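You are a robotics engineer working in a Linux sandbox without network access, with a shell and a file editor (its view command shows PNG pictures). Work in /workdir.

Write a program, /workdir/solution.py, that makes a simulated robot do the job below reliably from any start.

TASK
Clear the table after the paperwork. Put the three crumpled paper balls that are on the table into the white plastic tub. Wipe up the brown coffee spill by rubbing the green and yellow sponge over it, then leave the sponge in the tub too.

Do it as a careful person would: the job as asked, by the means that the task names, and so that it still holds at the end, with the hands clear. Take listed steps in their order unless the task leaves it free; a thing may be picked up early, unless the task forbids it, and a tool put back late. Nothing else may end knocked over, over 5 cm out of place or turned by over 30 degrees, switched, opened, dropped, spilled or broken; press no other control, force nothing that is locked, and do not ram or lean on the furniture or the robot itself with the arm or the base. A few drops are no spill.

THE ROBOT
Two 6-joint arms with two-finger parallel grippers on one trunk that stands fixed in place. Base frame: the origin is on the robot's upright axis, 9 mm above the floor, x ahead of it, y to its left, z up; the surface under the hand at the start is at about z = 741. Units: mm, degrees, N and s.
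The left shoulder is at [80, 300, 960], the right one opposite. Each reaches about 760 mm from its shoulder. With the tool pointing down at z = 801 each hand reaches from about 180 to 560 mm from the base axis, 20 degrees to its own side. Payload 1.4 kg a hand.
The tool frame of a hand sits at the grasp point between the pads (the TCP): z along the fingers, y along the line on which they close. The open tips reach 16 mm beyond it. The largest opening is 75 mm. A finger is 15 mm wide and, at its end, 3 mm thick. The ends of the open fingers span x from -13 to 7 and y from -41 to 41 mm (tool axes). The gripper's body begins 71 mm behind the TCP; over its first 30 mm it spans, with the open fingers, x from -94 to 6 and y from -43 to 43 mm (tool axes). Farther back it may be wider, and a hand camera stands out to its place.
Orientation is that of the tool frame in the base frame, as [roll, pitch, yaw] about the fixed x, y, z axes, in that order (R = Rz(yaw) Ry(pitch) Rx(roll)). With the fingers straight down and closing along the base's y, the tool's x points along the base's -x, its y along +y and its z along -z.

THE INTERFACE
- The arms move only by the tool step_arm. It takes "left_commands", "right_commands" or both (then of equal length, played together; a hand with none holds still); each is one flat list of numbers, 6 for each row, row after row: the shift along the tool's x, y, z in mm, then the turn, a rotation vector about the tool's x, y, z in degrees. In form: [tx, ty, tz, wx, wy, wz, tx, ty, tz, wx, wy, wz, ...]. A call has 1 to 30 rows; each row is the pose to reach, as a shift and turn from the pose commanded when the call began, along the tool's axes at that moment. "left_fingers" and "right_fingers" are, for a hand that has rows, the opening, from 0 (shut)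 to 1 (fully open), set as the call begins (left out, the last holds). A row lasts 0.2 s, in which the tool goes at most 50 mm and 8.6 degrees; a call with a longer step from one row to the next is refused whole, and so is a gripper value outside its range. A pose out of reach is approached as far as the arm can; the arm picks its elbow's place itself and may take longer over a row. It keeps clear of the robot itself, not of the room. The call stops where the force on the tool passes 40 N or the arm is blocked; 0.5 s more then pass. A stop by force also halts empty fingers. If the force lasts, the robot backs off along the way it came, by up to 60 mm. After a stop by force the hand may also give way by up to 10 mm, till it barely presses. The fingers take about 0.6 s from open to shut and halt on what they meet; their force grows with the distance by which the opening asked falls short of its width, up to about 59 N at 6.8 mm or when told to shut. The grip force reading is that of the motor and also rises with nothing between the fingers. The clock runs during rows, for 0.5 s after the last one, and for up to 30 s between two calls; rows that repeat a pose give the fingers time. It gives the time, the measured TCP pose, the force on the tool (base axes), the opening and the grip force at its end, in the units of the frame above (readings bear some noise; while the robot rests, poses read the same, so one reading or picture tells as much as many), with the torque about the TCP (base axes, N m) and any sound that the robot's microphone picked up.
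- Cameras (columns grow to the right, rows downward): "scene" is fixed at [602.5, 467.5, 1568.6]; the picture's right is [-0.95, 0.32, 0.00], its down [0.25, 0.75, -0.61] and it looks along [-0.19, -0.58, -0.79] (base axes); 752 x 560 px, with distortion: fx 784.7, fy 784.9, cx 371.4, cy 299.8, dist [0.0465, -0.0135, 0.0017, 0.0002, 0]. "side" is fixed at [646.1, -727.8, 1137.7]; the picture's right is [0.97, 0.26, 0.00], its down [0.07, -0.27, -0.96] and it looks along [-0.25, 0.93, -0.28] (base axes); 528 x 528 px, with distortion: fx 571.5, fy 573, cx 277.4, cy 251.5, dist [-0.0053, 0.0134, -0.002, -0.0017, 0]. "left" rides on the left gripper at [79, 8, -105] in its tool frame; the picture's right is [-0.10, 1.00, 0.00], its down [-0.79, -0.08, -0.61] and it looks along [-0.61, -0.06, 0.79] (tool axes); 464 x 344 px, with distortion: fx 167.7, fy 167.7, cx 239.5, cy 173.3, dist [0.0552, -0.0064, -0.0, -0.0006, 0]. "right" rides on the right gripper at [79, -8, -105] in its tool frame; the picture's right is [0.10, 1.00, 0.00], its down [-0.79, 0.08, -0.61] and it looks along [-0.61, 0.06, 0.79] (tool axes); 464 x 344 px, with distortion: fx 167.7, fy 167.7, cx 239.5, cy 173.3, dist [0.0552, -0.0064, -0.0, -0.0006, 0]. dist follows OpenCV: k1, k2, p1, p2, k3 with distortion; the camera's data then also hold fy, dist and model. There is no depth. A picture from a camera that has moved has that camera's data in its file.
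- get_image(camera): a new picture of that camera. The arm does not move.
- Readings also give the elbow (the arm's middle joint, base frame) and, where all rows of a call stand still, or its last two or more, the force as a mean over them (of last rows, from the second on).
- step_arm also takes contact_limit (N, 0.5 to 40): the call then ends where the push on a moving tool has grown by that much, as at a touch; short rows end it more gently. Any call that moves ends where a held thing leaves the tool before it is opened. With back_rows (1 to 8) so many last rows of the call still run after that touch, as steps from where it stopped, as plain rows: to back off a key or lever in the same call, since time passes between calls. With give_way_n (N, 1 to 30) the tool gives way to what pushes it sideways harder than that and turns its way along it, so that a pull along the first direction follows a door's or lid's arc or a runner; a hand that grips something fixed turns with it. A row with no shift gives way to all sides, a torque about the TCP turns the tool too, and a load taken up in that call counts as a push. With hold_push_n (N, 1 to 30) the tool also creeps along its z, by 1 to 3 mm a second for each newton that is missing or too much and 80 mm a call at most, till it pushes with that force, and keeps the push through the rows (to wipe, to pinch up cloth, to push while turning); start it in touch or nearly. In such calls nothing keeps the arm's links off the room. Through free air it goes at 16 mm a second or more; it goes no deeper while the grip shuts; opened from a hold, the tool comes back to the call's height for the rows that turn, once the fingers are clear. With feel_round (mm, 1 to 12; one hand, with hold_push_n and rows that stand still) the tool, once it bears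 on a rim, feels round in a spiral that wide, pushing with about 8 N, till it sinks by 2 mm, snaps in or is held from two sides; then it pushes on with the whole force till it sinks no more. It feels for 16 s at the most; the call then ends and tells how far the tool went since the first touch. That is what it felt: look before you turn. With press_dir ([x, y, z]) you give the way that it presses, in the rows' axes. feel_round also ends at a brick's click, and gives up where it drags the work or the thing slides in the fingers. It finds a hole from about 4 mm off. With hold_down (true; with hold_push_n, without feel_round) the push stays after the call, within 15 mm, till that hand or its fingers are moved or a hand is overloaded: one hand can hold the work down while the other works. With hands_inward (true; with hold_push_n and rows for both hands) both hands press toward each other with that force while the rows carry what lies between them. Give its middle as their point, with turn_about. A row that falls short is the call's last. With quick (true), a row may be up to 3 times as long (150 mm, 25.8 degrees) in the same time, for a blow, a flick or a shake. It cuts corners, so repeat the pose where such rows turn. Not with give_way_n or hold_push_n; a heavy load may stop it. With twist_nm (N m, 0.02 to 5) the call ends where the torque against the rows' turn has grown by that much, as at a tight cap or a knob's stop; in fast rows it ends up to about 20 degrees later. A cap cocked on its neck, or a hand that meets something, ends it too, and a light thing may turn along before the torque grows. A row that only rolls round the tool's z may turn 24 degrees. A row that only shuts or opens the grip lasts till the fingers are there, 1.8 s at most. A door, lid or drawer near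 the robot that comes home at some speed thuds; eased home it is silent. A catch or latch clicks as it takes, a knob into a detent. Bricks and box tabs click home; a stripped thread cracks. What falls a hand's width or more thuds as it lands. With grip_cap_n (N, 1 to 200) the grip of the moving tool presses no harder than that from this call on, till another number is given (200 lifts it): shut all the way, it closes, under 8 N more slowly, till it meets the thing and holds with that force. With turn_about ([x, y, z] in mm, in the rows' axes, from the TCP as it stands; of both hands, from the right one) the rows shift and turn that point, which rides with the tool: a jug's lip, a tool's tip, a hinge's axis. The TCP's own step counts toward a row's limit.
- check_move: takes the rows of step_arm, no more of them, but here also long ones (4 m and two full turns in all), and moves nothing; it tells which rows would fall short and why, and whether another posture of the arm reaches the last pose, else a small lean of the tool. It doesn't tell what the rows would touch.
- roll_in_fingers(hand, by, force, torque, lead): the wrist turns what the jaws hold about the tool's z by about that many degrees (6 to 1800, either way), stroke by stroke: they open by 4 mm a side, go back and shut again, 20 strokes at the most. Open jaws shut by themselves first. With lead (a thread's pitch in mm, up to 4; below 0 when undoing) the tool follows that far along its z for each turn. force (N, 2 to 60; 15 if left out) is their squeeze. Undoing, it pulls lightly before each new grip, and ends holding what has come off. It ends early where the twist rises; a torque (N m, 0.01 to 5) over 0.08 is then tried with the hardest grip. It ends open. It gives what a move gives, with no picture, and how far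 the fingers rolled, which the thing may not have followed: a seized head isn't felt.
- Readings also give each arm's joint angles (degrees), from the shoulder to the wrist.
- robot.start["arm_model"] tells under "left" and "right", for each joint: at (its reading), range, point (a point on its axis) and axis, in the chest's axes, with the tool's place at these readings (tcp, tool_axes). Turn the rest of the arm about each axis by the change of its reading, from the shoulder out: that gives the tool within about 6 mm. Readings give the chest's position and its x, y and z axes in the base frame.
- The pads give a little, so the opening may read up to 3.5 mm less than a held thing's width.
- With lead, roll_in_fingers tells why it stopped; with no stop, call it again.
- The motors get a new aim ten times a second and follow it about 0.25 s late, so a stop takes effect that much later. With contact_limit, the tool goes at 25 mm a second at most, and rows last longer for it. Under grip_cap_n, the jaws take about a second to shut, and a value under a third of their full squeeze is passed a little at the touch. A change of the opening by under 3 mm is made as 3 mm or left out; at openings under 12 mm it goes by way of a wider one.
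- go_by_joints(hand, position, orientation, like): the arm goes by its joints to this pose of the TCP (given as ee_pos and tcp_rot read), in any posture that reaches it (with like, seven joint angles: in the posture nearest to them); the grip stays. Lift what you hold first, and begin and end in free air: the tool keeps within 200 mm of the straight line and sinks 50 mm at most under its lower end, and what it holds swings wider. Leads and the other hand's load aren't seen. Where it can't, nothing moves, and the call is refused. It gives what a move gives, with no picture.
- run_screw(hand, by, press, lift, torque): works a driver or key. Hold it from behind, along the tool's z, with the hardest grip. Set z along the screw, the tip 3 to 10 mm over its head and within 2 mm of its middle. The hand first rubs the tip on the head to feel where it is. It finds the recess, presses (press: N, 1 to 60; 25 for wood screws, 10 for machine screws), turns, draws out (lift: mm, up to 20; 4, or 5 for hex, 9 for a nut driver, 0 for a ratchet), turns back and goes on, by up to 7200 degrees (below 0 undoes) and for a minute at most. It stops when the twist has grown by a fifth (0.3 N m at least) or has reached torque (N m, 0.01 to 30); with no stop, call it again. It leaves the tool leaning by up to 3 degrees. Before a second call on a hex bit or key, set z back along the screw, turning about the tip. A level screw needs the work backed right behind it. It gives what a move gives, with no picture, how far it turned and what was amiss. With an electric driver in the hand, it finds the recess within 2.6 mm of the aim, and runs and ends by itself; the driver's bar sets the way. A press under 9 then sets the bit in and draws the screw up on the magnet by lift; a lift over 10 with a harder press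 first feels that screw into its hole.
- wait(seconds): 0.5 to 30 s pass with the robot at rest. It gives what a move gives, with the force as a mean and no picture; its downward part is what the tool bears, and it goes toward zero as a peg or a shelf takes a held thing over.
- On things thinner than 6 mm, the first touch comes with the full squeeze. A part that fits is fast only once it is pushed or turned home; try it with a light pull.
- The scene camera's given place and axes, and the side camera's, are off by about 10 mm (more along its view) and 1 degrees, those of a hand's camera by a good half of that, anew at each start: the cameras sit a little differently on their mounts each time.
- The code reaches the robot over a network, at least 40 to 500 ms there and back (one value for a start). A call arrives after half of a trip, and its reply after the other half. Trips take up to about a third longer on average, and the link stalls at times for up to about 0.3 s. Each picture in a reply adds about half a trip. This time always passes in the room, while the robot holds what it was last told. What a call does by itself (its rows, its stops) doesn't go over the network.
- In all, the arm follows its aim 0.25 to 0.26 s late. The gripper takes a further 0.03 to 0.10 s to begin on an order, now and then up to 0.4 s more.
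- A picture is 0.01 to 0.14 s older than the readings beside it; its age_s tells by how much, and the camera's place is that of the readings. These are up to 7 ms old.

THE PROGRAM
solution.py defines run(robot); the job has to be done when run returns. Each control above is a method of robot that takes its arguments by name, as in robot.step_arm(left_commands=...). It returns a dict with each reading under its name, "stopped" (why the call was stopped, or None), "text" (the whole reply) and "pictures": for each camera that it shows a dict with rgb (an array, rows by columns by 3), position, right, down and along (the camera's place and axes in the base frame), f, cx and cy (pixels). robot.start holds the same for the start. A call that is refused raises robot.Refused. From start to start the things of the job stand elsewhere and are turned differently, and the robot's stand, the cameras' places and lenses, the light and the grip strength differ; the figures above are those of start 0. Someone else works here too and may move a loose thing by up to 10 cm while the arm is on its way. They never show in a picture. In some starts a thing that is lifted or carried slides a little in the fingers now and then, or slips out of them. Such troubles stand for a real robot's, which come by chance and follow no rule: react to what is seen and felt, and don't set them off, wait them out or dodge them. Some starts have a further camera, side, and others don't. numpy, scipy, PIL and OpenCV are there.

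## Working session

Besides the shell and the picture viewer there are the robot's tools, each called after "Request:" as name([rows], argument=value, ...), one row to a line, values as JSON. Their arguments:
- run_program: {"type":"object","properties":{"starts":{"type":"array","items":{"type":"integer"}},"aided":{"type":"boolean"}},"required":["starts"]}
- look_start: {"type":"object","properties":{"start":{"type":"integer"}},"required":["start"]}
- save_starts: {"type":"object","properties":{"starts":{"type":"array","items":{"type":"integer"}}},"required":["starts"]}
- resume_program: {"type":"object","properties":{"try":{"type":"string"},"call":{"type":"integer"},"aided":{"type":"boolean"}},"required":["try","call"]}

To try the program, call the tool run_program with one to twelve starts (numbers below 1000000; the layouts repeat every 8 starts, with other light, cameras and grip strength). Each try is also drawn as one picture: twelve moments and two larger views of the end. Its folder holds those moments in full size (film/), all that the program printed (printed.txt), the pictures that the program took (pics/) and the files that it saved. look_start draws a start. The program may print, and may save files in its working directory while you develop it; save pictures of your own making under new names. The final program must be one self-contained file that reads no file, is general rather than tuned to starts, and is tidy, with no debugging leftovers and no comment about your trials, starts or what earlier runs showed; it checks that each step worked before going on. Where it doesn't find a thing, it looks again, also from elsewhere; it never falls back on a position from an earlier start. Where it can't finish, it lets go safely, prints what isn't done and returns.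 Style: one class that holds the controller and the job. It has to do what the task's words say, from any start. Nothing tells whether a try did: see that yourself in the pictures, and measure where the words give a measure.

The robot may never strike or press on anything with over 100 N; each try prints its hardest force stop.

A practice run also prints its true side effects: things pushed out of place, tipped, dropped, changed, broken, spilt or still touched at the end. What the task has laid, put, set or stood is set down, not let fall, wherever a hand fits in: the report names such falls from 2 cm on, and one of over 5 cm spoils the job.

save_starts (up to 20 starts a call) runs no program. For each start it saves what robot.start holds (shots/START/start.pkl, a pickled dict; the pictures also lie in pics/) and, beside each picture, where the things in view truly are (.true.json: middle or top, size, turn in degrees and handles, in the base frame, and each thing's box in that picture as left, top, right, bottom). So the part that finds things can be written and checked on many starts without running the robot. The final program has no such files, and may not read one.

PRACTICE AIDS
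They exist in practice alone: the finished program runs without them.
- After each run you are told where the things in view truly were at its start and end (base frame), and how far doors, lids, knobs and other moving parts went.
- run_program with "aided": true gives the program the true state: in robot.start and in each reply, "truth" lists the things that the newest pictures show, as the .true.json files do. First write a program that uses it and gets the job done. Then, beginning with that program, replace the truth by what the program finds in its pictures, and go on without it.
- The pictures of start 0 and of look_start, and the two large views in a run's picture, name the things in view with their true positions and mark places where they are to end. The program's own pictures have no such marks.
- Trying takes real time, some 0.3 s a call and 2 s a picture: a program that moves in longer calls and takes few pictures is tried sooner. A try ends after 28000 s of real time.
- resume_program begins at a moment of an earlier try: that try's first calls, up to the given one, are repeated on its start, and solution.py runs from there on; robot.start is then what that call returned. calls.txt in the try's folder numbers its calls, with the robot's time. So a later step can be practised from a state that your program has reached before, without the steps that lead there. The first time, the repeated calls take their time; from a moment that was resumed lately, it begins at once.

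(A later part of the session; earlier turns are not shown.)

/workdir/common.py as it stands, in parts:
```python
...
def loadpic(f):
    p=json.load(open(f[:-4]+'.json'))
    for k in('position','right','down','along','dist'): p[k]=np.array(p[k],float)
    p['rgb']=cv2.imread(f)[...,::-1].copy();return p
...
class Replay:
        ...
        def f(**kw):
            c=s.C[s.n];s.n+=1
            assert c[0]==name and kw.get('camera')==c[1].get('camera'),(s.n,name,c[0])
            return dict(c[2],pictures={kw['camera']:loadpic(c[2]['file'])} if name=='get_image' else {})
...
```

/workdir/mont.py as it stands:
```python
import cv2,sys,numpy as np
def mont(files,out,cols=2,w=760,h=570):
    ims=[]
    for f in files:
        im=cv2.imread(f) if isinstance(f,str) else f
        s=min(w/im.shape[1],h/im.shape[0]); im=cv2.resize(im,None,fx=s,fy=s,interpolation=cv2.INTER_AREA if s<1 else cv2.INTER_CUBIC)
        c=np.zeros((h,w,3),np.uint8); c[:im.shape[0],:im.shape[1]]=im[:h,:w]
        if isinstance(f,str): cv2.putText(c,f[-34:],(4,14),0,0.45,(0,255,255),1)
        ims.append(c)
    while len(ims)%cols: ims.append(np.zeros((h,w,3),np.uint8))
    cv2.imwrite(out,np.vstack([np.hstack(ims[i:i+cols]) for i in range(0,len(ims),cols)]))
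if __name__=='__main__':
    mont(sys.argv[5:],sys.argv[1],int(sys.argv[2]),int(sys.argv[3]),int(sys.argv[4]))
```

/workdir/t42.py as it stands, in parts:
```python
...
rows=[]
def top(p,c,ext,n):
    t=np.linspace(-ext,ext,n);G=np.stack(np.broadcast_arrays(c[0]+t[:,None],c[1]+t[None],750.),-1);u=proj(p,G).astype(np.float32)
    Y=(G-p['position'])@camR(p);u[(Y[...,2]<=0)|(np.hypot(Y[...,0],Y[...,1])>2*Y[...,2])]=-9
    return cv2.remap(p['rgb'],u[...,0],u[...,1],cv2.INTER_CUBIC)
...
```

Request:
run_program(starts=[118400,229513,330626,441739,552844,663957,774062,885175,996283,107394,218501,329614])

```text
start 118400: the program ran to its end; ended at 407 s after 175 calls; force stops 0; side effects: none; picture: runs/032_start118400/film.png
truly, at the start (base frame, mm): paper ball middle [503.0, -107.0, 776.0], turned -171.0 degrees; white tub middle [353.0, 157.0, 805.0], turned -176.0 degrees; paper ball middle [459.0, -2.0, 776.0], turned -83.0 degrees; paper ball middle [609.0, 118.0, 775.0], turned -58.0 degrees; sponge middle [318.0, -3.0, 772.0]; eraser middle [556.0, 236.0, 761.0], turned -156.0 degrees; stapler arm middle [597.0, -250.0, 795.0], turned to -0.0 degrees (shut 0.0, open 5.0); staple carrier middle [597.0, -251.0, 783.0], turned to -0.0 degrees (shut 0.0, open 10.0); staple magazine middle [596.0, -234.0, 779.0], slid to 0.0 (shut 0.0, open 60.0); stapler middle [597.0, -251.0, 763.0], turned -177.0 degrees; loose job slip middle [446.0, 524.0, 756.0], its own corners [[407.0, 575.0, 756.0], [410.0, 470.0, 756.0], [484.0, 473.0, 756.0], [481.0, 578.0, 756.0]], 100% lying open; third printed page middle [307.0, -572.0, 756.0], its own corners [[404.0, -388.0, 756.0], [188.0, -401.0, 756.0], [210.0, -756.0, 759.0], [425.0, -743.0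, 757.0]], 100% lying open; second printed page middle [309.0, -574.0, 756.0], its own corners [[408.0, -391.0, 756.0], [193.0, -401.0, 756.0], [211.0, -757.0, 759.0], [426.0, -746.0, 758.0]], 100% lying open; first printed page middle [309.0, -575.0, 756.0], its own corners [[407.0, -391.0, 756.0], [191.0, -403.0, 756.0], [211.0, -758.0, 760.0], [426.0, -747.0, 758.0]], 100% lying open; cardboard tray middle [590.0, -527.0, 780.0], turned -176.0 degrees; slip pad middle [549.0, 561.0, 759.0], turned -81.0 degrees
truly, at the end (base frame, mm): paper ball middle [345.0, 125.0, 779.0], turned -91.0 degrees; white tub middle [355.0, 151.0, 806.0], turned -177.0 degrees; paper ball middle [266.0, 152.0, 778.0], turned -83.0 degrees; paper ball middle [330.0, 179.0, 778.0], turned -59.0 degrees; sponge middle [412.0, 163.0, 775.0]; third printed page middle [307.0, -572.0, 756.0], its own corners [[404.0, -388.0, 756.0], [188.0, -401.0, 756.0], [210.0, -756.0, 759.0], [425.0, -743.0, 757.0]], 100% lying open; first printed page middle [309.0, -575.0, 756.0], its own corners [[407.0, -391.0, 756.0], [191.0, -403.0, 756.0], [211.0, -758.0, 760.0], [426.0, -747.0, 758.0]], 100% lying open; second printed page middle [309.0, -574.0, 756.0], its own corners [[408.0, -391.0, 756.0], [193.0, -401.0, 756.0], [211.0, -757.0, 759.0], [426.0, -746.0, 758.0]], 100% lying open
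truly, parts that move: stapler arm turns from 0 (shut) to 5 (open) degrees: -0 at the start, -0 to -0 on the way, -0 at the end; staple carrier turns from 0 (shut) to 10 (open) degrees: -0 at the start, -0 to -0 on the way, -0 at the end; staple magazine slides from 0 (shut) to 60 (open) mm: 0 at the start, 0 to 0 on the way, 0 at the end; punch lever turns from 0 (shut) to 17 (open) degrees: -0 at the start, -0 to -0 on the way, -0 at the end; punch pins slides from 0 (shut) to 9 (open) mm: -0 at the start, -0 to -0 on the way, -0 at the end
The desk is cleared.

start 229513: the program ran to its end; ended at 403 s after 186 calls; force stops 0; side effects: none; picture: runs/032_start229513/film.png
truly, at the start (base frame, mm): paper ball middle [459.0, -466.0, 776.0], turned -58.0 degrees; white tub middle [462.0, -106.0, 806.0], turned 142.0 degrees; paper ball middle [422.0, -396.0, 777.0], turned 139.0 degrees; paper ball middle [689.0, -362.0, 776.0], turned 102.0 degrees; sponge middle [389.0, -259.0, 772.0]; staple magazine middle [379.0, -559.0, 780.0], slid to 0.0 (shut 0.0, open 60.0); stapler arm middle [369.0, -572.0, 796.0], turned to -0.0 degrees (shut 0.0, open 5.0); stapler middle [368.0, -573.0, 764.0], turned 141.0 degrees; eraser middle [665.0, -184.0, 762.0], turned 162.0 degrees; marker pen middle [806.0, -264.0, 765.0], turned 157.0 degrees; loose job slip middle [778.0, 103.0, 757.0], its own corners [[784.0, 167.0, 756.0], [716.0, 87.0, 756.0], [772.0, 39.0, 756.0], [840.0, 119.0, 756.0]], 100% lying open
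truly, at the end (base frame, mm): paper ball middle [413.0, -111.0, 779.0], turned 34.0 degrees; white tub middle [462.0, -106.0, 806.0], turned 142.0 degrees; paper ball middle [398.0, -48.0, 780.0], turned 153.0 degrees; paper ball middle [470.0, -131.0, 779.0], turned 68.0 degrees; sponge middle [511.0, -128.0, 794.0]; third printed page middle [-62.0, -615.0, 756.0], its own corners [[133.0, -544.0, 756.0], [-35.0, -408.0, 756.0], [-258.0, -686.0, 760.0], [-90.0, -821.0, 758.0]], 100% lying open; second printed page middle [-61.0, -617.0, 757.0], its own corners [[135.0, -548.0, 756.0], [-32.0, -411.0, 756.0], [-258.0, -686.0, 760.0], [-91.0, -823.0, 758.0]], 100% lying open; first printed page middle [-63.0, -618.0, 757.0], its own corners [[133.0, -548.0, 757.0], [-34.0, -411.0, 757.0], [-259.0, -688.0, 761.0], [-92.0, -824.0, 759.0]], 100% lying open; stapler arm middle [369.0, -572.0, 796.0], turned to -0.0 degrees (shut 0.0, open 5.0); staple carrier middle [369.0, -572.0, 784.0], turned to -0.0 degrees (shut 0.0, open 10.0); cardboard tray middle [177.0, -772.0, 781.0], turned 142.0 degrees; staple magazine middle [379.0, -559.0, 780.0], slid to 0.0 (shut 0.0, open 60.0); stapler middle [368.0, -573.0, 764.0], turned 141.0 degrees
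truly, parts that move: staple magazine slides from 0 (shut) to 60 (open) mm: 0 at the start, 0 to 0 on the way, 0 at the end; stapler arm turns from 0 (shut) to 5 (open) degrees: -0 at the start, -0 to -0 on the way, -0 at the end; staple carrier turns from 0 (shut) to 10 (open) degrees: -0 at the start, -0 to -0 on the way, -0 at the end; punch lever turns from 0 (shut) to 17 (open) degrees: -0 at the start, -0 to -0 on the way, -0 at the end; punch pins slides from 0 (shut) to 9 (open) mm: -0 at the start, -0 to -0 on the way, -0 at the end
The desk is cleared.

start 330626: the program ran to its end; ended at 485 s after 197 calls; force stops 0; side effects: none; picture: runs/032_start330626/film.png
truly, at the start (base frame, mm): paper ball middle [590.0, -141.0, 773.0], turned 120.0 degrees; white tub middle [413.0, 119.0, 803.0], turned -174.0 degrees; paper ball middle [628.0, 84.0, 774.0], turned -92.0 degrees; paper ball middle [634.0, 6.0, 773.0], turned -98.0 degrees; sponge middle [349.0, -172.0, 769.0]; loose job slip middle [494.0, 489.0, 754.0], its own corners [[454.0, 539.0, 753.0], [461.0, 434.0, 753.0], [535.0, 439.0, 753.0], [528.0, 544.0, 753.0]], 100% lying open; eraser middle [613.0, 205.0, 759.0], turned -154.0 degrees; stapler arm middle [671.0, -280.0, 793.0], turned to -0.0 degrees (shut 0.0, open 5.0); staple carrier middle [671.0, -281.0, 781.0], turned to -0.0 degrees (shut 0.0, open 10.0); staple magazine middle [669.0, -264.0, 777.0], slid to 0.0 (shut 0.0, open 60.0); stapler middle [671.0, -281.0, 761.0], turned -175.0 degrees; slip pad middle [596.0, 530.0, 757.0], turned -79.0 degrees; third printed page middle [391.0, -611.0, 753.0], its own corners [[482.0, -424.0, 753.0], [267.0, -444.0, 753.0], [300.0, -798.0, 757.0],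 [515.0, -778.0, 755.0]], 100% lying open; second printed page middle [393.0, -612.0, 754.0], its own corners [[486.0, -426.0, 753.0], [271.0, -444.0, 753.0], [300.0, -798.0, 757.0], [515.0, -781.0, 755.0]], 100% lying open; first printed page middle [392.0, -614.0, 754.0], its own corners [[484.0, -427.0, 754.0], [269.0, -446.0, 754.0], [300.0, -800.0, 758.0], [515.0, -782.0, 756.0]], 100% lying open; rubber stamp middle [466.0, 617.0, 792.0], turned -94.0 degrees
truly, at the end (base frame, mm): paper ball middle [321.0, 119.0, 776.0], turned 107.0 degrees; white tub middle [408.0, 120.0, 803.0], turned -177.0 degrees; paper ball middle [382.0, 151.0, 777.0], turned -118.0 degrees; paper ball middle [383.0, 83.0, 776.0], turned -77.0 degrees; sponge middle [478.0, 128.0, 772.0]
truly, parts that move: stapler arm turns from 0 (shut) to 5 (open) degrees: -0 at the start, -0 to -0 on the way, -0 at the end; staple carrier turns from 0 (shut) to 10 (open) degrees: -0 at the start, -0 to -0 on the way, -0 at the end; staple magazine slides from 0 (shut) to 60 (open) mm: 0 at the start, 0 to 0 on the way, 0 at the end; punch lever turns from 0 (shut) to 17 (open) degrees: -0 at the start, -0 to -0 on the way, -0 at the end; punch pins slides from 0 (shut) to 9 (open) mm: -0 at the start, -0 to -0 on the way, -0 at the end
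The desk is cleared.

start 441739: the program ran to its end; ended at 469 s after 199 calls; force stops 0; side effects: none; picture: runs/032_start441739/film.png
truly, at the start (base frame, mm): paper ball middle [674.0, -147.0, 764.0], turned -117.0 degrees; white tub middle [347.0, 87.0, 793.0], turned -178.0 degrees; paper ball middle [455.0, -85.0, 764.0], turned -16.0 degrees; paper ball middle [690.0, -24.0, 763.0], turned 67.0 degrees; sponge middle [264.0, -83.0, 760.0]; stapler arm middle [578.0, -328.0, 783.0], turned to -0.0 degrees (shut 0.0, open 5.0); staple carrier middle [578.0, -328.0, 771.0], turned to -0.0 degrees (shut 0.0, open 10.0); loose job slip middle [452.0, 451.0, 744.0], its own corners [[415.0, 504.0, 744.0], [415.0, 399.0, 744.0], [489.0, 399.0, 744.0], [489.0, 504.0, 744.0]], 100% lying open; staple magazine middle [578.0, -312.0, 767.0], slid to 0.0 (shut 0.0, open 60.0); stapler middle [578.0, -329.0, 751.0], turned -178.0 degrees; eraser middle [552.0, 160.0, 749.0], turned -158.0 degrees; slip pad middle [556.0, 485.0, 747.0], turned -83.0 degrees; rubber stamp middle [432.0, 581.0, 782.0], turned -98.0 degrees; marker pen middle [711.0, 190.0, 752.0], turned -163.0 degrees; cardboard tray middle [562.0, -604.0, 768.0], turned -178.0 degrees; punch lever middle [756.0, 351.0, 799.0], turned to -0.0 degrees (shut 0.0, open 17.0)
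truly, at the end (base frame, mm): paper ball middle [331.0, 52.0, 767.0], turned -40.0 degrees; white tub middle [350.0, 92.0, 793.0], turned -178.0 degrees; paper ball middle [266.0, 90.0, 766.0], turned -35.0 degrees; paper ball middle [329.0, 96.0, 772.0], turned 4.0 degrees; sponge middle [407.0, 92.0, 763.0]; third printed page middle [278.0, -640.0, 744.0], its own corners [[381.0, -459.0, 744.0], [165.0, -465.0, 744.0], [175.0, -821.0, 747.0], [390.0, -815.0, 745.0]], 100% lying open; first printed page middle [279.0, -643.0, 744.0], its own corners [[383.0, -463.0, 744.0], [167.0, -467.0, 744.0], [175.0, -823.0, 748.0], [391.0, -818.0, 746.0]], 100% lying open; second printed page middle [280.0, -642.0, 744.0], its own corners [[385.0, -462.0, 744.0], [169.0, -466.0, 744.0], [175.0, -821.0, 747.0], [391.0, -818.0, 746.0]], 100% lying open
truly, parts that move: stapler arm turns from 0 (shut) to 5 (open) degrees: -0 at the start, -0 to -0 on the way, -0 at the end; staple carrier turns from 0 (shut) to 10 (open) degrees: -0 at the start, -0 to -0 on the way, -0 at the end; staple magazine slides from 0 (shut) to 60 (open) mm: 0 at the start, 0 to 0 on the way, 0 at the end; punch lever turns from 0 (shut) to 17 (open) degrees: -0 at the start, -0 to -0 on the way, -0 at the end; punch pins slides from 0 (shut) to 9 (open) mm: -0 at the start, -0 to -0 on the way, -0 at the end
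The desk is cleared.

start 552844: the program ran to its end; ended at 404 s after 196 calls; force stops 0; side effects: none; picture: runs/032_start552844/film.png
truly, at the start (base frame, mm): paper ball middle [316.0, -602.0, 768.0], turned 66.0 degrees; white tub middle [440.0, -201.0, 798.0], turned 141.0 degrees; paper ball middle [388.0, -433.0, 768.0], turned -2.0 degrees; paper ball middle [680.0, -457.0, 767.0], turned 121.0 degrees; sponge middle [228.0, -294.0, 764.0]; stapler arm middle [341.0, -665.0, 787.0], turned to -0.0 degrees (shut 0.0, open 5.0); staple carrier middle [340.0, -666.0, 775.0], turned to -0.0 degrees (shut 0.0, open 10.0); staple magazine middle [351.0, -653.0, 772.0], slid to 0.0 (shut 0.0, open 60.0); stapler middle [340.0, -666.0, 756.0], turned 140.0 degrees; cardboard tray middle [146.0, -863.0, 772.0], turned 141.0 degrees; second printed page middle [-90.0, -705.0, 748.0], its own corners [[107.0, -639.0, 748.0], [-58.0, -499.0, 748.0], [-288.0, -771.0, 752.0], [-123.0, -911.0, 750.0]], 100% lying open; third printed page middle [-91.0, -702.0, 748.0], its own corners [[105.0, -634.0, 748.0], [-61.0, -496.0, 748.0], [-288.0, -771.0, 751.0], [-122.0, -908.0, 749.0]], 100% lying open; first printed page middle [-92.0, -705.0, 748.0], its own corners [[105.0, -638.0, 748.0], [-61.0, -500.0, 748.0], [-289.0, -773.0, 752.0], [-123.0, -911.0, 750.0]], 100% lying open
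truly, at the end (base frame, mm): paper ball middle [400.0, -214.0, 771.0], turned -162.0 degrees; white tub middle [440.0, -201.0, 798.0], turned 141.0 degrees; paper ball middle [376.0, -145.0, 771.0], turned -49.0 degrees; paper ball middle [449.0, -210.0, 770.0], turned 103.0 degrees; sponge middle [484.0, -215.0, 792.0]; third printed page middle [-91.0, -702.0, 748.0], its own corners [[105.0, -634.0, 748.0], [-61.0, -496.0, 748.0], [-288.0, -771.0, 751.0], [-122.0, -908.0, 749.0]], 100% lying open; second printed page middle [-90.0, -705.0, 748.0], its own corners [[107.0, -639.0, 748.0], [-58.0, -499.0, 748.0], [-288.0, -771.0, 752.0], [-123.0, -911.0, 750.0]], 100% lying open; first printed page middle [-92.0, -705.0, 748.0], its own corners [[105.0, -638.0, 748.0], [-61.0, -500.0, 748.0], [-289.0, -773.0, 752.0], [-123.0, -911.0, 750.0]], 100% lying open; stapler arm middle [341.0, -665.0, 787.0], turned to -0.0 degrees (shut 0.0, open 5.0)
truly, parts that move: stapler arm turns from 0 (shut) to 5 (open) degrees: -0 at the start, -0 to -0 on the way, -0 at the end; staple carrier turns from 0 (shut) to 10 (open) degrees: -0 at the start, -0 to -0 on the way, -0 at the end; staple magazine slides from 0 (shut) to 60 (open) mm: 0 at the start, 0 to 0 on the way, 0 at the end; punch lever turns from 0 (shut) to 17 (open) degrees: -0 at the start, -0 to -0 on the way, -0 at the end; punch pins slides from 0 (shut) to 9 (open) mm: -0 at the start, -0 to -0 on the way, -0 at the end
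The desk is cleared.

start 663957: the program ran to its end; ended at 382 s after 175 calls; force stops 0; side effects: none; picture: runs/032_start663957/film.png
truly, at the start (base frame, mm): paper ball middle [532.0, -83.0, 775.0], turned -138.0 degrees; white tub middle [378.0, 158.0, 805.0], turned -177.0 degrees; paper ball middle [485.0, 26.0, 776.0], turned -110.0 degrees; paper ball middle [620.0, 168.0, 775.0], turned -175.0 degrees; sponge middle [289.0, -42.0, 771.0]; eraser middle [582.0, 234.0, 761.0], turned -157.0 degrees; stapler arm middle [616.0, -253.0, 795.0], turned to -0.0 degrees (shut 0.0, open 5.0); staple carrier middle [616.0, -253.0, 783.0], turned to -0.0 degrees (shut 0.0, open 10.0); staple magazine middle [615.0, -237.0, 779.0], slid to 0.0 (shut 0.0, open 60.0); stapler middle [616.0, -254.0, 763.0], turned -177.0 degrees; loose job slip middle [476.0, 524.0, 756.0], its own corners [[438.0, 576.0, 755.0], [440.0, 471.0, 755.0], [514.0, 472.0, 755.0], [512.0, 577.0, 755.0]], 100% lying open; third printed page middle [321.0, -570.0, 755.0], its own corners [[421.0, -388.0, 755.0], [205.0, -397.0, 755.0], [221.0, -753.0, 759.0], [437.0, -743.0, 757.0]], 100% lying open; second printed page middle [323.0, -572.0, 756.0], its own corners [[425.0, -390.0, 756.0], [209.0, -397.0, 756.0], [222.0, -753.0, 759.0], [437.0, -746.0, 757.0]], 100% lying open; first printed page middle [322.0, -573.0, 756.0], its own corners [[423.0, -391.0, 756.0], [207.0, -399.0, 756.0], [222.0, -755.0, 760.0], [437.0, -746.0, 758.0]], 100% lying open; cardboard tray middle [605.0, -529.0, 780.0], turned -177.0 degrees; slip pad middle [580.0, 559.0, 759.0], turned -82.0 degrees
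truly, at the end (base frame, mm): paper ball middle [354.0, 133.0, 778.0], turned -75.0 degrees; white tub middle [380.0, 152.0, 805.0], turned -178.0 degrees; paper ball middle [294.0, 144.0, 779.0], turned -22.0 degrees; paper ball middle [357.0, 188.0, 778.0], turned 167.0 degrees; sponge middle [437.0, 141.0, 774.0]; third printed page middle [321.0, -570.0, 755.0], its own corners [[421.0, -388.0, 755.0], [205.0, -397.0, 755.0], [221.0, -753.0, 759.0], [437.0, -743.0, 757.0]], 100% lying open; first printed page middle [322.0, -573.0, 756.0], its own corners [[423.0, -391.0, 756.0], [207.0, -399.0, 756.0], [222.0, -755.0, 760.0], [437.0, -746.0, 758.0]], 100% lying open; second printed page middle [323.0, -572.0, 756.0], its own corners [[425.0, -390.0, 756.0], [209.0, -397.0, 756.0], [222.0, -753.0, 759.0], [437.0, -746.0, 757.0]], 100% lying open
truly, parts that move: stapler arm turns from 0 (shut) to 5 (open) degrees: -0 at the start, -0 to -0 on the way, -0 at the end; staple carrier turns from 0 (shut) to 10 (open) degrees: -0 at the start, -0 to -0 on the way, -0 at the end; staple magazine slides from 0 (shut) to 60 (open) mm: 0 at the start, 0 to 0 on the way, 0 at the end; punch lever turns from 0 (shut) to 17 (open) degrees: -0 at the start, -0 to -0 on the way, -0 at the end; punch pins slides from 0 (shut) to 9 (open) mm: -0 at the start, -0 to -0 on the way, -0 at the end
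The desk is cleared.

start 774062: the program ran to its end; ended at 548 s after 224 calls; force stops 0; side effects: none; picture: runs/032_start774062/film.png
truly, at the start (base frame, mm): paper ball middle [662.0, -24.0, 761.0], turned 160.0 degrees; white tub middle [433.0, 224.0, 791.0], turned -177.0 degrees; paper ball middle [713.0, 71.0, 761.0], turned -124.0 degrees; paper ball middle [538.0, 78.0, 760.0], turned 145.0 degrees; sponge middle [403.0, 40.0, 757.0]; third printed page middle [379.0, -505.0, 741.0], its own corners [[478.0, -322.0, 741.0], [262.0, -332.0, 741.0], [280.0, -688.0, 744.0], [495.0, -677.0, 742.0]], 100% lying open; second printed page middle [381.0, -506.0, 741.0], its own corners [[482.0, -324.0, 741.0], [267.0, -332.0, 741.0], [280.0, -688.0, 745.0], [496.0, -680.0, 743.0]], 100% lying open; first printed page middle [380.0, -507.0, 741.0], its own corners [[481.0, -325.0, 741.0], [265.0, -334.0, 741.0], [280.0, -690.0, 745.0], [496.0, -680.0, 743.0]], 100% lying open; eraser middle [637.0, 301.0, 746.0], turned -157.0 degrees; stapler arm middle [673.0, -186.0, 780.0], turned to -0.0 degrees (shut 0.0, open 5.0); staple carrier middle [673.0, -187.0, 768.0], turned to -0.0 degrees (shut 0.0, open 10.0); stapler middle [673.0, -187.0, 749.0], turned -177.0 degrees; staple magazine middle [672.0, -170.0, 765.0], slid to 0.0 (shut 0.0, open 60.0); cardboard tray middle [662.0, -463.0, 765.0], turned -177.0 degrees; loose job slip middle [530.0, 590.0, 741.0], its own corners [[492.0, 642.0, 741.0], [494.0, 537.0, 741.0], [568.0, 538.0, 741.0], [566.0, 643.0, 741.0]], 100% lying open; marker pen middle [795.0, 335.0, 750.0], turned -162.0 degrees
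truly, at the end (base frame, mm): paper ball middle [411.0, 261.0, 764.0], turned 130.0 degrees; white tub middle [433.0, 224.0, 791.0], turned -177.0 degrees; paper ball middle [431.0, 198.0, 767.0], turned -48.0 degrees; paper ball middle [348.0, 221.0, 763.0], turned -76.0 degrees; sponge middle [487.0, 230.0, 760.0]
truly, parts that move: stapler arm turns from 0 (shut) to 5 (open) degrees: -0 at the start, -0 to -0 on the way, -0 at the end; staple carrier turns from 0 (shut) to 10 (open) degrees: -0 at the start, -0 to -0 on the way, -0 at the end; staple magazine slides from 0 (shut) to 60 (open) mm: 0 at the start, 0 to 0 on the way, 0 at the end; punch lever turns from 0 (shut) to 17 (open) degrees: -0 at the start, -0 to -0 on the way, -0 at the end
The desk is cleared.

start 885175: the program ran to its end; ended at 369 s after 174 calls; force stops 0; side effects: none; picture: runs/032_start885175/film.png
truly, at the start (base frame, mm): paper ball middle [671.0, -72.0, 770.0], turned 173.0 degrees; white tub middle [393.0, 151.0, 799.0], turned -174.0 degrees; paper ball middle [668.0, 15.0, 770.0], turned -98.0 degrees; paper ball middle [736.0, 98.0, 769.0], turned -162.0 degrees; sponge middle [486.0, -20.0, 766.0]; eraser middle [592.0, 239.0, 755.0], turned -154.0 degrees; loose job slip middle [471.0, 522.0, 750.0], its own corners [[430.0, 572.0, 750.0], [438.0, 467.0, 750.0], [512.0, 473.0, 750.0], [504.0, 577.0, 750.0]], 100% lying open; stapler arm middle [654.0, -245.0, 789.0], turned to -0.0 degrees (shut 0.0, open 5.0); staple carrier middle [654.0, -246.0, 777.0], turned to -0.0 degrees (shut 0.0, open 10.0); staple magazine middle [652.0, -230.0, 773.0], slid to 0.0 (shut 0.0, open 60.0); stapler middle [654.0, -247.0, 757.0],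 turned -174.0 degrees; third printed page middle [376.0, -579.0, 750.0], its own corners [[466.0, -391.0, 750.0], [251.0, -413.0, 750.0], [287.0, -767.0, 753.0], [502.0, -745.0, 751.0]], 100% lying open; second printed page middle [379.0, -580.0, 750.0], its own corners [[471.0, -393.0, 750.0], [255.0, -413.0, 750.0], [287.0, -767.0, 753.0], [502.0, -748.0, 752.0]], 100% lying open; first printed page middle [378.0, -581.0, 750.0], its own corners [[469.0, -394.0, 750.0], [254.0, -414.0, 750.0], [288.0, -769.0, 754.0], [503.0, -748.0, 752.0]], 100% lying open; slip pad middle [573.0, 563.0, 753.0], turned -79.0 degrees; cardboard tray middle [657.0, -522.0, 774.0], turned -174.0 degrees
truly, at the end (base frame, mm): paper ball middle [314.0, 137.0, 773.0], turned 161.0 degrees; white tub middle [397.0, 146.0, 799.0], turned -172.0 degrees; paper ball middle [365.0, 106.0, 772.0], turned -45.0 degrees; paper ball middle [380.0, 155.0, 780.0], turned 91.0 degrees; sponge middle [446.0, 143.0, 769.0]
truly, parts that move: stapler arm turns from 0 (shut) to 5 (open) degrees: -0 at the start, -0 to -0 on the way, -0 at the end; staple carrier turns from 0 (shut) to 10 (open) degrees: -0 at the start, -0 to -0 on the way, -0 at the end; staple magazine slides from 0 (shut) to 60 (open) mm: 0 at the start, 0 to 0 on the way, 0 at the end; punch lever turns from 0 (shut) to 17 (open) degrees: -0 at the start, -0 to -0 on the way, -0 at the end; punch pins slides from 0 (shut) to 9 (open) mm: -0 at the start, -0 to -0 on the way, -0 at the end
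The desk is cleared.

start 996283: the program ran to its end; ended at 476 s after 191 calls; force stops 0; side effects: none; picture: runs/032_start996283/film.png
truly, at the start (base frame, mm): paper ball middle [722.0, -96.0, 779.0], turned -117.0 degrees; white tub middle [395.0, 139.0, 809.0], turned -178.0 degrees; paper ball middle [503.0, -33.0, 780.0], turned -16.0 degrees; paper ball middle [738.0, 28.0, 779.0], turned 67.0 degrees; sponge middle [312.0, -31.0, 775.0]; stapler arm middle [626.0, -276.0, 799.0], turned to -0.0 degrees (shut 0.0, open 5.0); staple carrier middle [626.0, -277.0, 787.0], turned to -0.0 degrees (shut 0.0, open 10.0); staple magazine middle [626.0, -260.0, 783.0], slid to 0.0 (shut 0.0, open 60.0); eraser middle [601.0, 211.0, 765.0], turned -158.0 degrees; stapler middle [626.0, -277.0, 767.0], turned -178.0 degrees; loose job slip middle [500.0, 503.0, 760.0], its own corners [[463.0, 555.0, 759.0], [463.0, 450.0, 759.0], [537.0, 450.0, 759.0], [537.0, 555.0, 759.0]], 100% lying open; third printed page middle [326.0, -588.0, 759.0], its own corners [[429.0, -408.0, 759.0], [213.0, -413.0, 759.0], [223.0, -769.0, 763.0], [439.0, -763.0, 761.0]], 100% lying open; second printed page middle [328.0, -590.0, 760.0], its own corners [[433.0, -410.0, 760.0], [217.0, -414.0, 760.0], [223.0, -770.0, 763.0], [439.0, -766.0, 761.0]], 100% lying open; first printed page middle [327.0, -591.0, 760.0], its own corners [[431.0, -411.0, 760.0], [215.0, -416.0, 760.0], [223.0, -771.0, 764.0], [439.0, -767.0, 762.0]], 100% lying open; slip pad middle [604.0, 537.0, 763.0], turned -83.0 degrees; cardboard tray middle [610.0, -553.0, 784.0], turned -178.0 degrees
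truly, at the end (base frame, mm): paper ball middle [377.0, 98.0, 782.0], turned -36.0 degrees; white tub middle [395.0, 138.0, 809.0], turned -178.0 degrees; paper ball middle [306.0, 135.0, 782.0], turned -12.0 degrees; paper ball middle [378.0, 173.0, 782.0], turned -42.0 degrees; sponge middle [452.0, 137.0, 778.0]; third printed page middle [326.0, -588.0, 759.0], its own corners [[429.0, -408.0, 759.0], [213.0, -413.0, 759.0], [223.0, -769.0, 763.0], [439.0, -763.0, 761.0]], 100% lying open; first printed page middle [327.0, -591.0, 760.0], its own corners [[431.0, -411.0, 760.0], [215.0, -416.0, 760.0], [223.0, -771.0, 764.0], [439.0, -767.0, 762.0]], 100% lying open; second printed page middle [328.0, -590.0, 760.0], its own corners [[433.0, -410.0, 760.0], [217.0, -414.0, 760.0], [223.0, -770.0, 763.0], [439.0, -766.0, 761.0]], 100% lying open
truly, parts that move: stapler arm turns from 0 (shut) to 5 (open) degrees: -0 at the start, -0 to -0 on the way, -0 at the end; staple carrier turns from 0 (shut) to 10 (open) degrees: -0 at the start, -0 to -0 on the way, -0 at the end; staple magazine slides from 0 (shut) to 60 (open) mm: 0 at the start, 0 to 0 on the way, 0 at the end; punch lever turns from 0 (shut) to 17 (open) degrees: -0 at the start, -0 to -0 on the way, -0 at the end; punch pins slides from 0 (shut) to 9 (open) mm: -0 at the start, -0 to -0 on the way, -0 at the end
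The desk is cleared.

start 107394: the program ran to its end; ended at 408 s after 191 calls; force stops 0; side effects: none; picture: runs/032_start107394/film.png
truly, at the start (base frame, mm): paper ball middle [530.0, -46.0, 770.0], turned 120.0 degrees; white tub middle [354.0, 214.0, 800.0], turned -174.0 degrees; paper ball middle [569.0, 178.0, 771.0], turned -92.0 degrees; paper ball middle [574.0, 101.0, 770.0], turned -98.0 degrees; sponge middle [289.0, -77.0, 766.0]; eraser middle [554.0, 299.0, 756.0], turned -154.0 degrees; stapler arm middle [611.0, -185.0, 790.0], turned to -0.0 degrees (shut 0.0, open 5.0); third printed page middle [331.0, -516.0, 750.0], its own corners [[422.0, -329.0, 750.0], [207.0, -349.0, 750.0], [240.0, -703.0, 753.0], [455.0, -684.0, 751.0]], 100% lying open; second printed page middle [333.0, -518.0, 750.0], its own corners [[427.0, -332.0, 750.0], [211.0, -349.0, 750.0], [240.0, -704.0, 754.0], [456.0, -686.0, 752.0]], 100% lying open; first printed page middle [333.0, -519.0, 751.0], its own corners [[425.0, -332.0, 751.0], [210.0, -351.0, 751.0], [240.0, -706.0, 754.0], [456.0, -687.0, 752.0]], 100% lying open; staple carrier middle [611.0, -186.0, 778.0], turned to -0.0 degrees (shut 0.0, open 10.0); stapler middle [611.0, -186.0, 758.0], turned -175.0 degrees; staple magazine middle [609.0, -169.0, 774.0], slid to 0.0 (shut 0.0, open 60.0); cardboard tray middle [612.0, -462.0, 775.0], turned -174.0 degrees; loose job slip middle [435.0, 584.0, 750.0], its own corners [[394.0, 634.0, 750.0], [401.0, 529.0, 750.0], [475.0, 534.0, 750.0], [468.0, 639.0, 750.0]], 100% lying open; marker pen middle [710.0, 340.0, 759.0], turned -159.0 degrees
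truly, at the end (base frame, mm): paper ball middle [334.0, 249.0, 773.0], turned 63.0 degrees; white tub middle [355.0, 216.0, 800.0], turned -174.0 degrees; paper ball middle [337.0, 182.0, 774.0], turned -36.0 degrees; paper ball middle [268.0, 209.0, 773.0], turned -106.0 degrees; sponge middle [412.0, 225.0, 769.0]; third printed page middle [331.0, -516.0, 750.0], its own corners [[422.0, -329.0, 750.0], [207.0, -349.0, 750.0], [240.0, -703.0, 753.0], [455.0, -684.0, 751.0]], 100% lying open; first printed page middle [333.0, -519.0, 751.0], its own corners [[425.0, -332.0, 751.0], [210.0, -351.0, 751.0], [240.0, -706.0, 754.0], [456.0, -687.0, 752.0]], 100% lying open; second printed page middle [333.0, -518.0, 750.0], its own corners [[427.0, -332.0, 750.0], [211.0, -349.0, 750.0], [240.0, -704.0, 754.0], [456.0, -686.0, 752.0]], 100% lying open
truly, parts that move: stapler arm turns from 0 (shut) to 5 (open) degrees: -0 at the start, -0 to -0 on the way, -0 at the end; staple carrier turns from 0 (shut) to 10 (open) degrees: -0 at the start, -0 to -0 on the way, -0 at the end; staple magazine slides from 0 (shut) to 60 (open) mm: 0 at the start, 0 to 0 on the way, 0 at the end; punch lever turns from 0 (shut) to 17 (open) degrees: -0 at the start, -0 to -0 on the way, -0 at the end; punch pins slides from 0 (shut) to 9 (open) mm: -0 at the start, -0 to -0 on the way, -0 at the end
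The desk is cleared.

start 218501: the program ran to its end; ended at 392 s after 178 calls; force stops 0; side effects: none; picture: runs/032_start218501/film.png
truly, at the start (base frame, mm): paper ball middle [585.0, -130.0, 771.0], turned -138.0 degrees; white tub middle [431.0, 111.0, 801.0], turned -177.0 degrees; paper ball middle [537.0, -21.0, 772.0], turned -110.0 degrees; paper ball middle [672.0, 120.0, 771.0], turned -175.0 degrees; sponge middle [342.0, -89.0, 767.0]; loose job slip middle [529.0, 477.0, 751.0], its own corners [[491.0, 528.0, 751.0], [493.0, 423.0, 751.0], [567.0, 425.0, 751.0], [565.0, 530.0, 751.0]], 100% lying open; stapler arm middle [669.0, -300.0, 791.0], turned to -0.0 degrees (shut 0.0, open 5.0); staple carrier middle [669.0, -301.0, 779.0], turned to -0.0 degrees (shut 0.0, open 10.0); staple magazine middle [668.0, -284.0, 775.0], slid to 0.0 (shut 0.0, open 60.0); eraser middle [634.0, 187.0, 757.0], turned -157.0 degrees; stapler middle [669.0, -301.0, 759.0], turned -177.0 degrees; rubber stamp middle [507.0, 606.0, 790.0], turned -97.0 degrees; slip pad middle [632.0, 512.0, 755.0], turned -82.0 degrees; third printed page middle [373.0, -618.0, 751.0], its own corners [[473.0, -435.0, 751.0], [258.0, -445.0, 751.0], [274.0, -800.0, 754.0], [489.0, -790.0, 752.0]], 100% lying open; second printed page middle [376.0, -619.0, 751.0], its own corners [[478.0, -437.0, 751.0], [262.0, -445.0, 751.0], [274.0, -800.0, 755.0], [490.0, -793.0, 753.0]], 100% lying open; first printed page middle [375.0, -620.0, 752.0], its own corners [[476.0, -438.0, 752.0], [260.0, -447.0, 752.0], [274.0, -802.0, 755.0], [490.0, -794.0, 753.0]], 100% lying open
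truly, at the end (base frame, mm): paper ball middle [352.0, 106.0, 774.0], turned -152.0 degrees; white tub middle [430.0, 110.0, 801.0], turned -177.0 degrees; paper ball middle [403.0, 84.0, 775.0], turned 54.0 degrees; paper ball middle [405.0, 145.0, 774.0], turned 172.0 degrees; sponge middle [487.0, 99.0, 770.0]
truly, parts that move: stapler arm turns from 0 (shut) to 5 (open) degrees: -0 at the start, -0 to -0 on the way, -0 at the end; staple carrier turns from 0 (shut) to 10 (open) degrees: -0 at the start, -0 to -0 on the way, -0 at the end; staple magazine slides from 0 (shut) to 60 (open) mm: 0 at the start, 0 to 0 on the way, 0 at the end; punch lever turns from 0 (shut) to 17 (open) degrees: -0 at the start, -0 to -0 on the way, -0 at the end; punch pins slides from 0 (shut) to 9 (open) mm: -0 at the start, -0 to -0 on the way, -0 at the end
The desk is cleared.

start 329614: the program ran to its end; ended at 473 s after 202 calls; force stops 0; side effects: none; picture: runs/032_start329614/film.png
truly, at the start (base frame, mm): paper ball middle [662.0, -24.0, 763.0], turned 160.0 degrees; white tub middle [433.0, 224.0, 793.0], turned -177.0 degrees; paper ball middle [713.0, 71.0, 764.0], turned -124.0 degrees; paper ball middle [538.0, 78.0, 763.0], turned 145.0 degrees; sponge middle [403.0, 40.0, 759.0]; third printed page middle [379.0, -505.0, 743.0], its own corners [[478.0, -322.0, 743.0], [262.0, -332.0, 743.0], [280.0, -688.0, 747.0], [495.0, -677.0, 745.0]], 100% lying open; second printed page middle [381.0, -506.0, 744.0], its own corners [[482.0, -324.0, 744.0], [267.0, -332.0, 744.0], [280.0, -688.0, 747.0], [496.0, -680.0, 745.0]], 100% lying open; first printed page middle [380.0, -507.0, 744.0], its own corners [[481.0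, -325.0, 744.0], [265.0, -334.0, 744.0], [280.0, -690.0, 748.0], [496.0, -680.0, 746.0]], 100% lying open; eraser middle [637.0, 301.0, 749.0], turned -157.0 degrees; stapler arm middle [673.0, -186.0, 783.0], turned to -0.0 degrees (shut 0.0, open 5.0); staple carrier middle [673.0, -187.0, 771.0], turned to -0.0 degrees (shut 0.0, open 10.0); stapler middle [673.0, -187.0, 751.0], turned -177.0 degrees; staple magazine middle [672.0, -170.0, 767.0], slid to 0.0 (shut 0.0, open 60.0); cardboard tray middle [662.0, -463.0, 768.0], turned -177.0 degrees; loose job slip middle [530.0, 590.0, 744.0], its own corners [[492.0, 642.0, 743.0], [494.0, 537.0, 743.0], [568.0, 538.0, 743.0], [566.0, 643.0, 743.0]], 100% lying open; marker pen middle [795.0, 335.0, 752.0], turned -162.0 degrees
truly, at the end (base frame, mm): paper ball middle [410.0, 260.0, 766.0], turned 120.0 degrees; white tub middle [433.0, 224.0, 793.0], turned -177.0 degrees; paper ball middle [414.0, 185.0, 767.0], turned -12.0 degrees; paper ball middle [355.0, 222.0, 766.0], turned -70.0 degrees; sponge middle [487.0, 231.0, 762.0]
truly, parts that move: stapler arm turns from 0 (shut) to 5 (open) degrees: -0 at the start, -0 to -0 on the way, -0 at the end; staple carrier turns from 0 (shut) to 10 (open) degrees: -0 at the start, -0 to -0 on the way, -0 at the end; staple magazine slides from 0 (shut) to 60 (open) mm: 0 at the start, 0 to 0 on the way, 0 at the end; punch lever turns from 0 (shut) to 17 (open) degrees: -0 at the start, -0 to -0 on the way, -0 at the end
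The desk is cleared.
```

```bash
cd /workdir; cat t42.py; ./seq 032; ls runs/032_start118400 runs/032_start118400/film; head -5 runs/032_start118400/calls.txt | cut -c1-250
```

```text
# before/after top views of the spill; works from the pictures' told poses alone
import sys,glob,cv2,numpy as np
from common import *
rows=[]
def top(p,c,ext,n):
    t=np.linspace(-ext,ext,n);G=np.stack(np.broadcast_arrays(c[0]+t[:,None],c[1]+t[None],750.),-1);u=proj(p,G).astype(np.float32)
    Y=(G-p['position'])@camR(p);u[(Y[...,2]<=0)|(np.hypot(Y[...,0],Y[...,1])>2*Y[...,2])]=-9
    return cv2.remap(p['rgb'],u[...,0],u[...,1],cv2.INTER_CUBIC)
for r in sorted(glob.glob('runs/'+sys.argv[1]+'*')):
    F=[f for f in sorted(glob.glob(r+'/pics/*.png')) if '/000_' not in f];N=[os.path.basename(f)[4:-4] for f in F]
    k=max(i for i in range(len(F)-2) if N[i]==N[i+1] in('left','right') and N[i-1]==N[i] and N[i-2] in('scene','side') and int(F[i].split('/')[-1][:3])-int(F[i-1].split('/')[-1][:3])>12) if 1 else 0
    while k+4<len(F) and N[k+2]==N[k+3]==N[k] and int(F[k+3].split('/')[-1][:3])-int(F[k+2].split('/')[-1][:3])<4: k+=2
    tot=0;w=1e-3
    for f in F[:15]:
        a=top(loadpic(f),(450,-200),350,141);L=np.log(a+6.);m=a.sum(-1)>0;s=np.clip(L[...,0]-L[...,1]-.25,0,.3)*(L[...,1]>L[...,2]);tot=tot+s*m;w=w+m
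    s=cv2.GaussianBlur((tot/np.maximum(w,4)).astype(np.float32),(0,0),4);i,j=np.unravel_index(s.argmax(),s.shape);c=(100+5*i,-550+5*j)
    S=[f for f,n in zip(F,N) if n=='scene'];pre=max(F[:15],key=lambda f:(lambda L:(L[...,0]-L[...,1]>.35).sum())(np.log(top(loadpic(f),c,60,30)+6.)))
    t=[gam(top(loadpic(f),c,105,150),.5)[...,::-1].copy() for f in (pre,F[k],F[k+1],S[-1])]
    cv2.putText(t[0],r.split('start')[1],(4,14),0,.5,(0,255,255),1);rows.append(np.vstack(t))
cv2.imwrite('v/a.png',np.hstack(rows))
107394 042R 048Ls 052L 064Ls 067Ls 074L 076L 080Ls 084L 095Ls 098Ls 104L 107L 110Ls 114L 125Ls 128Ls 134L 136L 140Ls 146Rs 150R 172R 174R 181R 183R 190Ls 194L 204Ls 207Ls 213L 215L 218Ls 
118400 042R 049Ls 054L 065Ls 068Ls 075L 077L 083Rs 087R 098Rs 101Rs 107R 110R 116Ls 120L 130Ls 133Ls 139L 141L 145Ls 152Rs 156R 178R 180R 182Rs 185Rs 191R 193R 199Ls 
218501 042R 048Rs 052R 064Rs 067Rs 074R 076R 080Rs 085R 088Rs 092R 103Rs 106Rs 112R 114R 121Ls 125L 135Ls 138Ls 144L 146L 150Ls 156Rs 160R 182R 184R 186Rs 189Rs 195R 197R 203Ls 
229513 042R 048Rs 052R 064Rs 067Rs 074R 076R 080Rs 084R 095Rs 098Rs 104R 107R 110Rs 114R 125Rs 128Rs 134R 136R 140Rs 143Rs 147R 167R 169R 181R 183R 194R 196R 198Rs 201Rs 207R 209R 212Rs 
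329614 042R 048Ls 053L 065Ls 068Ls 075L 077L 081Ls 085L 096Ls 099Ls 105L 108L 111Ls 115L 126Ls 129Ls 135L 137L 141Ls 147Rs 151R 173R 176R 186R 188R 195R 197R 204Ls 208L 218Ls 221Ls 227L 229L 232Ls 
330626 042R 048Rs 052R 064Rs 067Rs 074R 076R 080Rs 084R 095Rs 098Rs 104R 107R 113Ls 124Ls 127Ls 131L 141Ls 144Ls 150L 152L 156Ls 162Rs 166R 188R 190R 192Rs 195Rs 201R 203R 209Ls 212Ls 222Ls 
441739 042R 048Rs 052R 064Rs 067Rs 074R 076R 080Rs 084R 095Rs 098Rs 104R 107R 115Ls 119L 129Ls 132Ls 138L 140L 144Ls 147Ls 158Ls 165Rs 169R 191R 193R 195Rs 198Rs 204R 206R 212Ls 215Ls 225Ls 
552844 042R 048Rs 052R 064Rs 067Rs 074R 076R 080Rs 084R 095Rs 098Rs 104R 107R 110Rs 114R 125Rs 128Rs 134R 136R 140Rs 143Rs 147R 167R 169R 181R 183R 190R 192R 196Rs 200R 210Rs 213Rs 219R 221R 224Rs 
663957 042R 049Ls 054L 065Ls 068Ls 075L 077L 083Rs 087R 098Rs 101Rs 107R 109R 116Ls 120L 130Ls 133Ls 139L 141L 145Ls 152Rs 156R 178R 180R 182Rs 185Rs 191R 193R 199Ls 
774062 042R 048Ls 053L 065Ls 068Ls 075L 077L 081Ls 085L 096Ls 099Ls 105L 108L 111Ls 115L 125Ls 128Ls 134L 136L 140Lss d 146L 148L 150L 155R 157R 159R 164Ls 170Rs 174R 196R 198R 208R 210R 216R 218R 226Ls 230L 240Ls 243Ls 249L 251L 254Ls 
885175 042R 049Rs 053R 065Rs 068Rs 075R 077R 081Rs 085R 096Rs 099Rs 105R 108R 115Ls 119L 130Ls 133Ls 139L 141L 145Ls 152Rs 156R 178R 180R 182Rs 185Rs 191R 193R 199Ls 
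996283 042R 049Ls 053L 065Ls 068Ls 075L 077L 085Rs 089R 100Rs 103Rs 109R 112R 119Ls 123L 135Ls 139L 149Ls 152Ls 158L 160L 164Ls 171Rs 175R 197R 199R 201Rs 204Rs 210R 212R 218Ls 
runs/032_start118400:
calls.txt
film
film.png
pics
printed.txt
solution.py

runs/032_start118400/film:
00_0s.png
01_25s.png
02_59s.png
03_108s.png
04_134s.png
05_160s.png
06_188s.png
07_217s.png
08_256s.png
09_296s.png
10_365s.png
11_407s.png
1 1.2 s step_arm
2 7.4 s step_arm
3 8.7 s step_arm
4 14.8 s step_arm
5 15.0 s get_image
```

```bash
cd /workdir && python - <<'E'
s=open('t42.py').read()
i=s.index("    k=max(i for");j=s.index("    tot=0;")
s=s[:i]+"""    P=[np.array(json.load(open(f[:-4]+'.json'))['position']) for f in F]
    K=[i for i in range(16,len(F)-2) if N[i]==N[i+1]==N[i-1] and N[i] in('left','right') and np.linalg.norm((P[i]-P[i+1])[:2])>150 and int(F[i+1].split('/')[-1][:3])-int(F[i].split('/')[-1][:3])<5 and int(F[i].split('/')[-1][:3])-int(F[i-1].split('/')[-1][:3])>7]
    k=K[-1];print(r[9:],'wipes',len(K))
"""+s[j:]
s=s.replace("top(loadpic(f),c,105,150)","top(loadpic(f),c,105,200)").replace("cv2.imwrite('v/a.png',np.hstack(rows))","cv2.imwrite('v/a.png',np.hstack(rows[:6]))\nif rows[6:]: cv2.imwrite('v/b.png',np.hstack(rows[6:]))")
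open('t42.py','w').write(s)
E
python t42.py 032
```

```text
start107394 wipes 1
start118400 wipes 1
start218501 wipes 1
start229513 wipes 3
start329614 wipes 2
start330626 wipes 1
start441739 wipes 1
start552844 wipes 2
start663957 wipes 1
start774062 wipes 2
start885175 wipes 1
start996283 wipes 1
```

View /workdir/v/a.png

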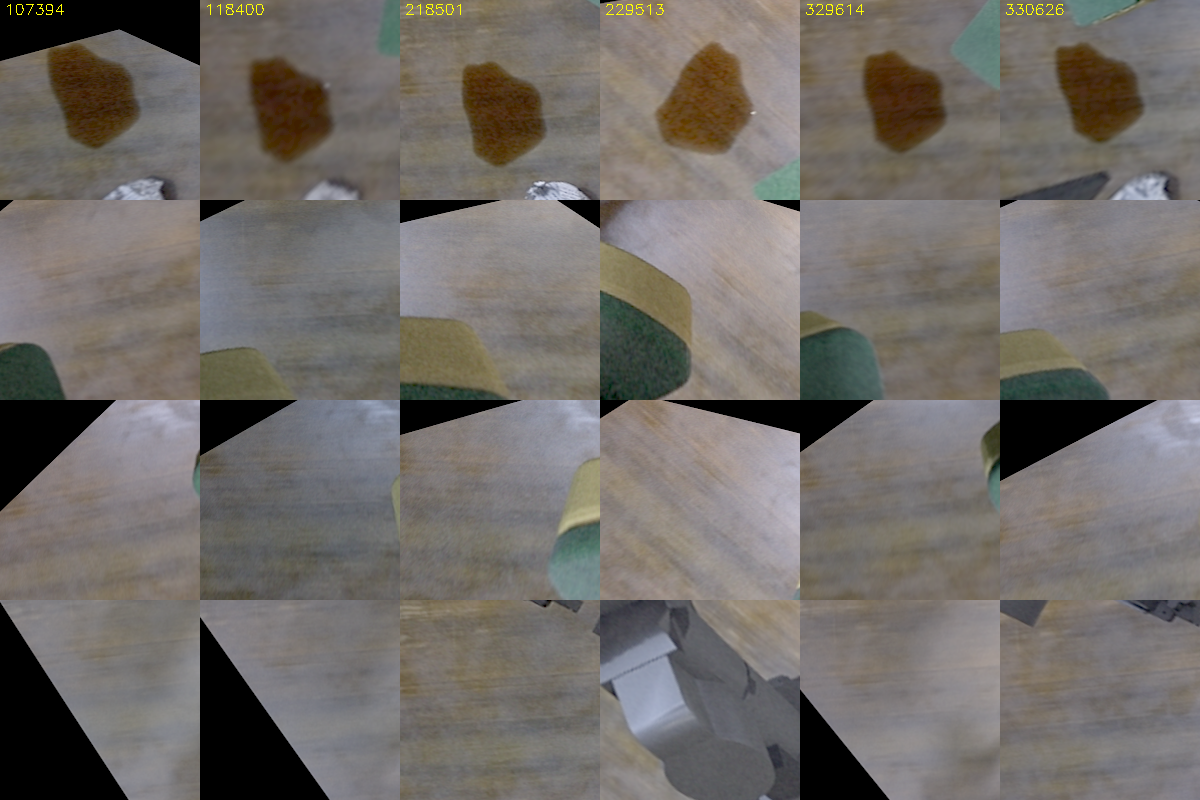

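View /workdir/v/b.png

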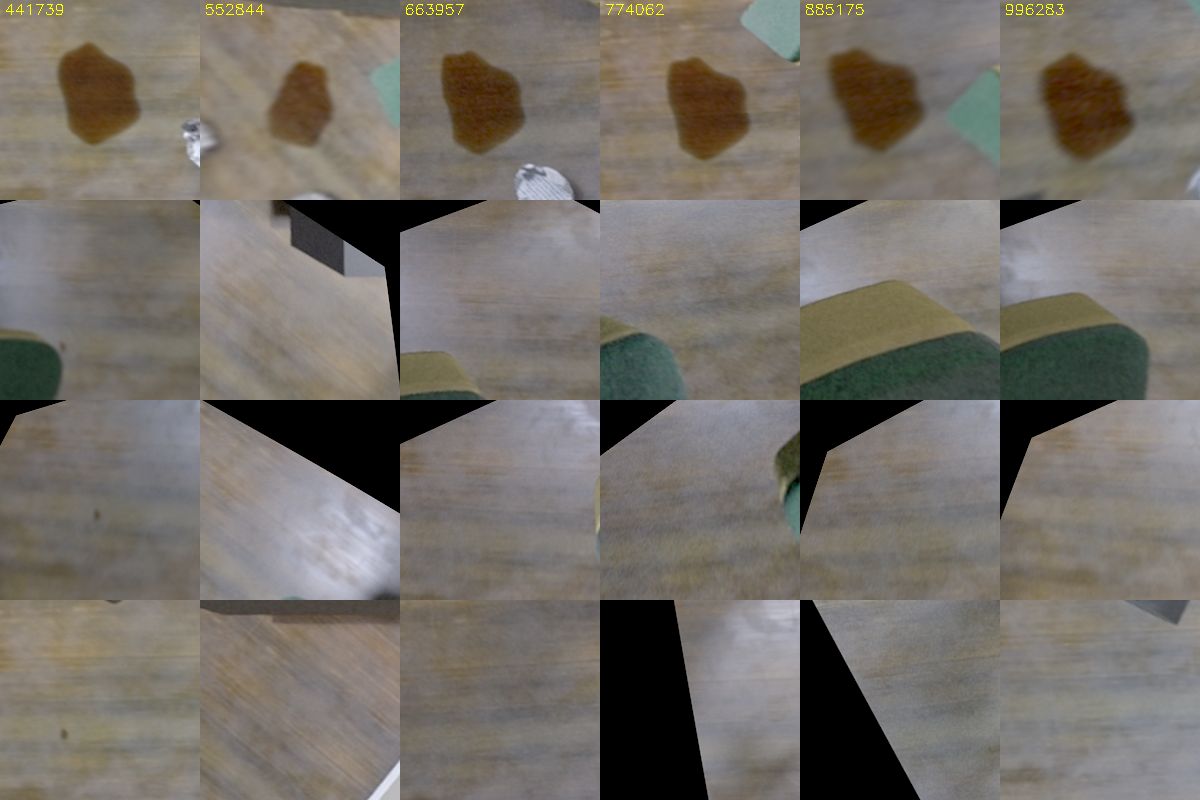

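```bash
cd /workdir && A=runs/032_start996283/pics; B=runs/032_start774062/pics; python mont.py v/a.png 4 380 282 $A/119_left.png $A/123_left.png $A/135_left.png $A/139_left.png $B/136_left.png $B/140_left.png $B/164_left.png $B/254_left.png runs/032_start229513/pics/212_right.png runs/032_start552844/pics/224_right.png runs/032_start218501/pics/085_right.png runs/032_start218501/pics/092_right.png
```

```text
(no output)
```

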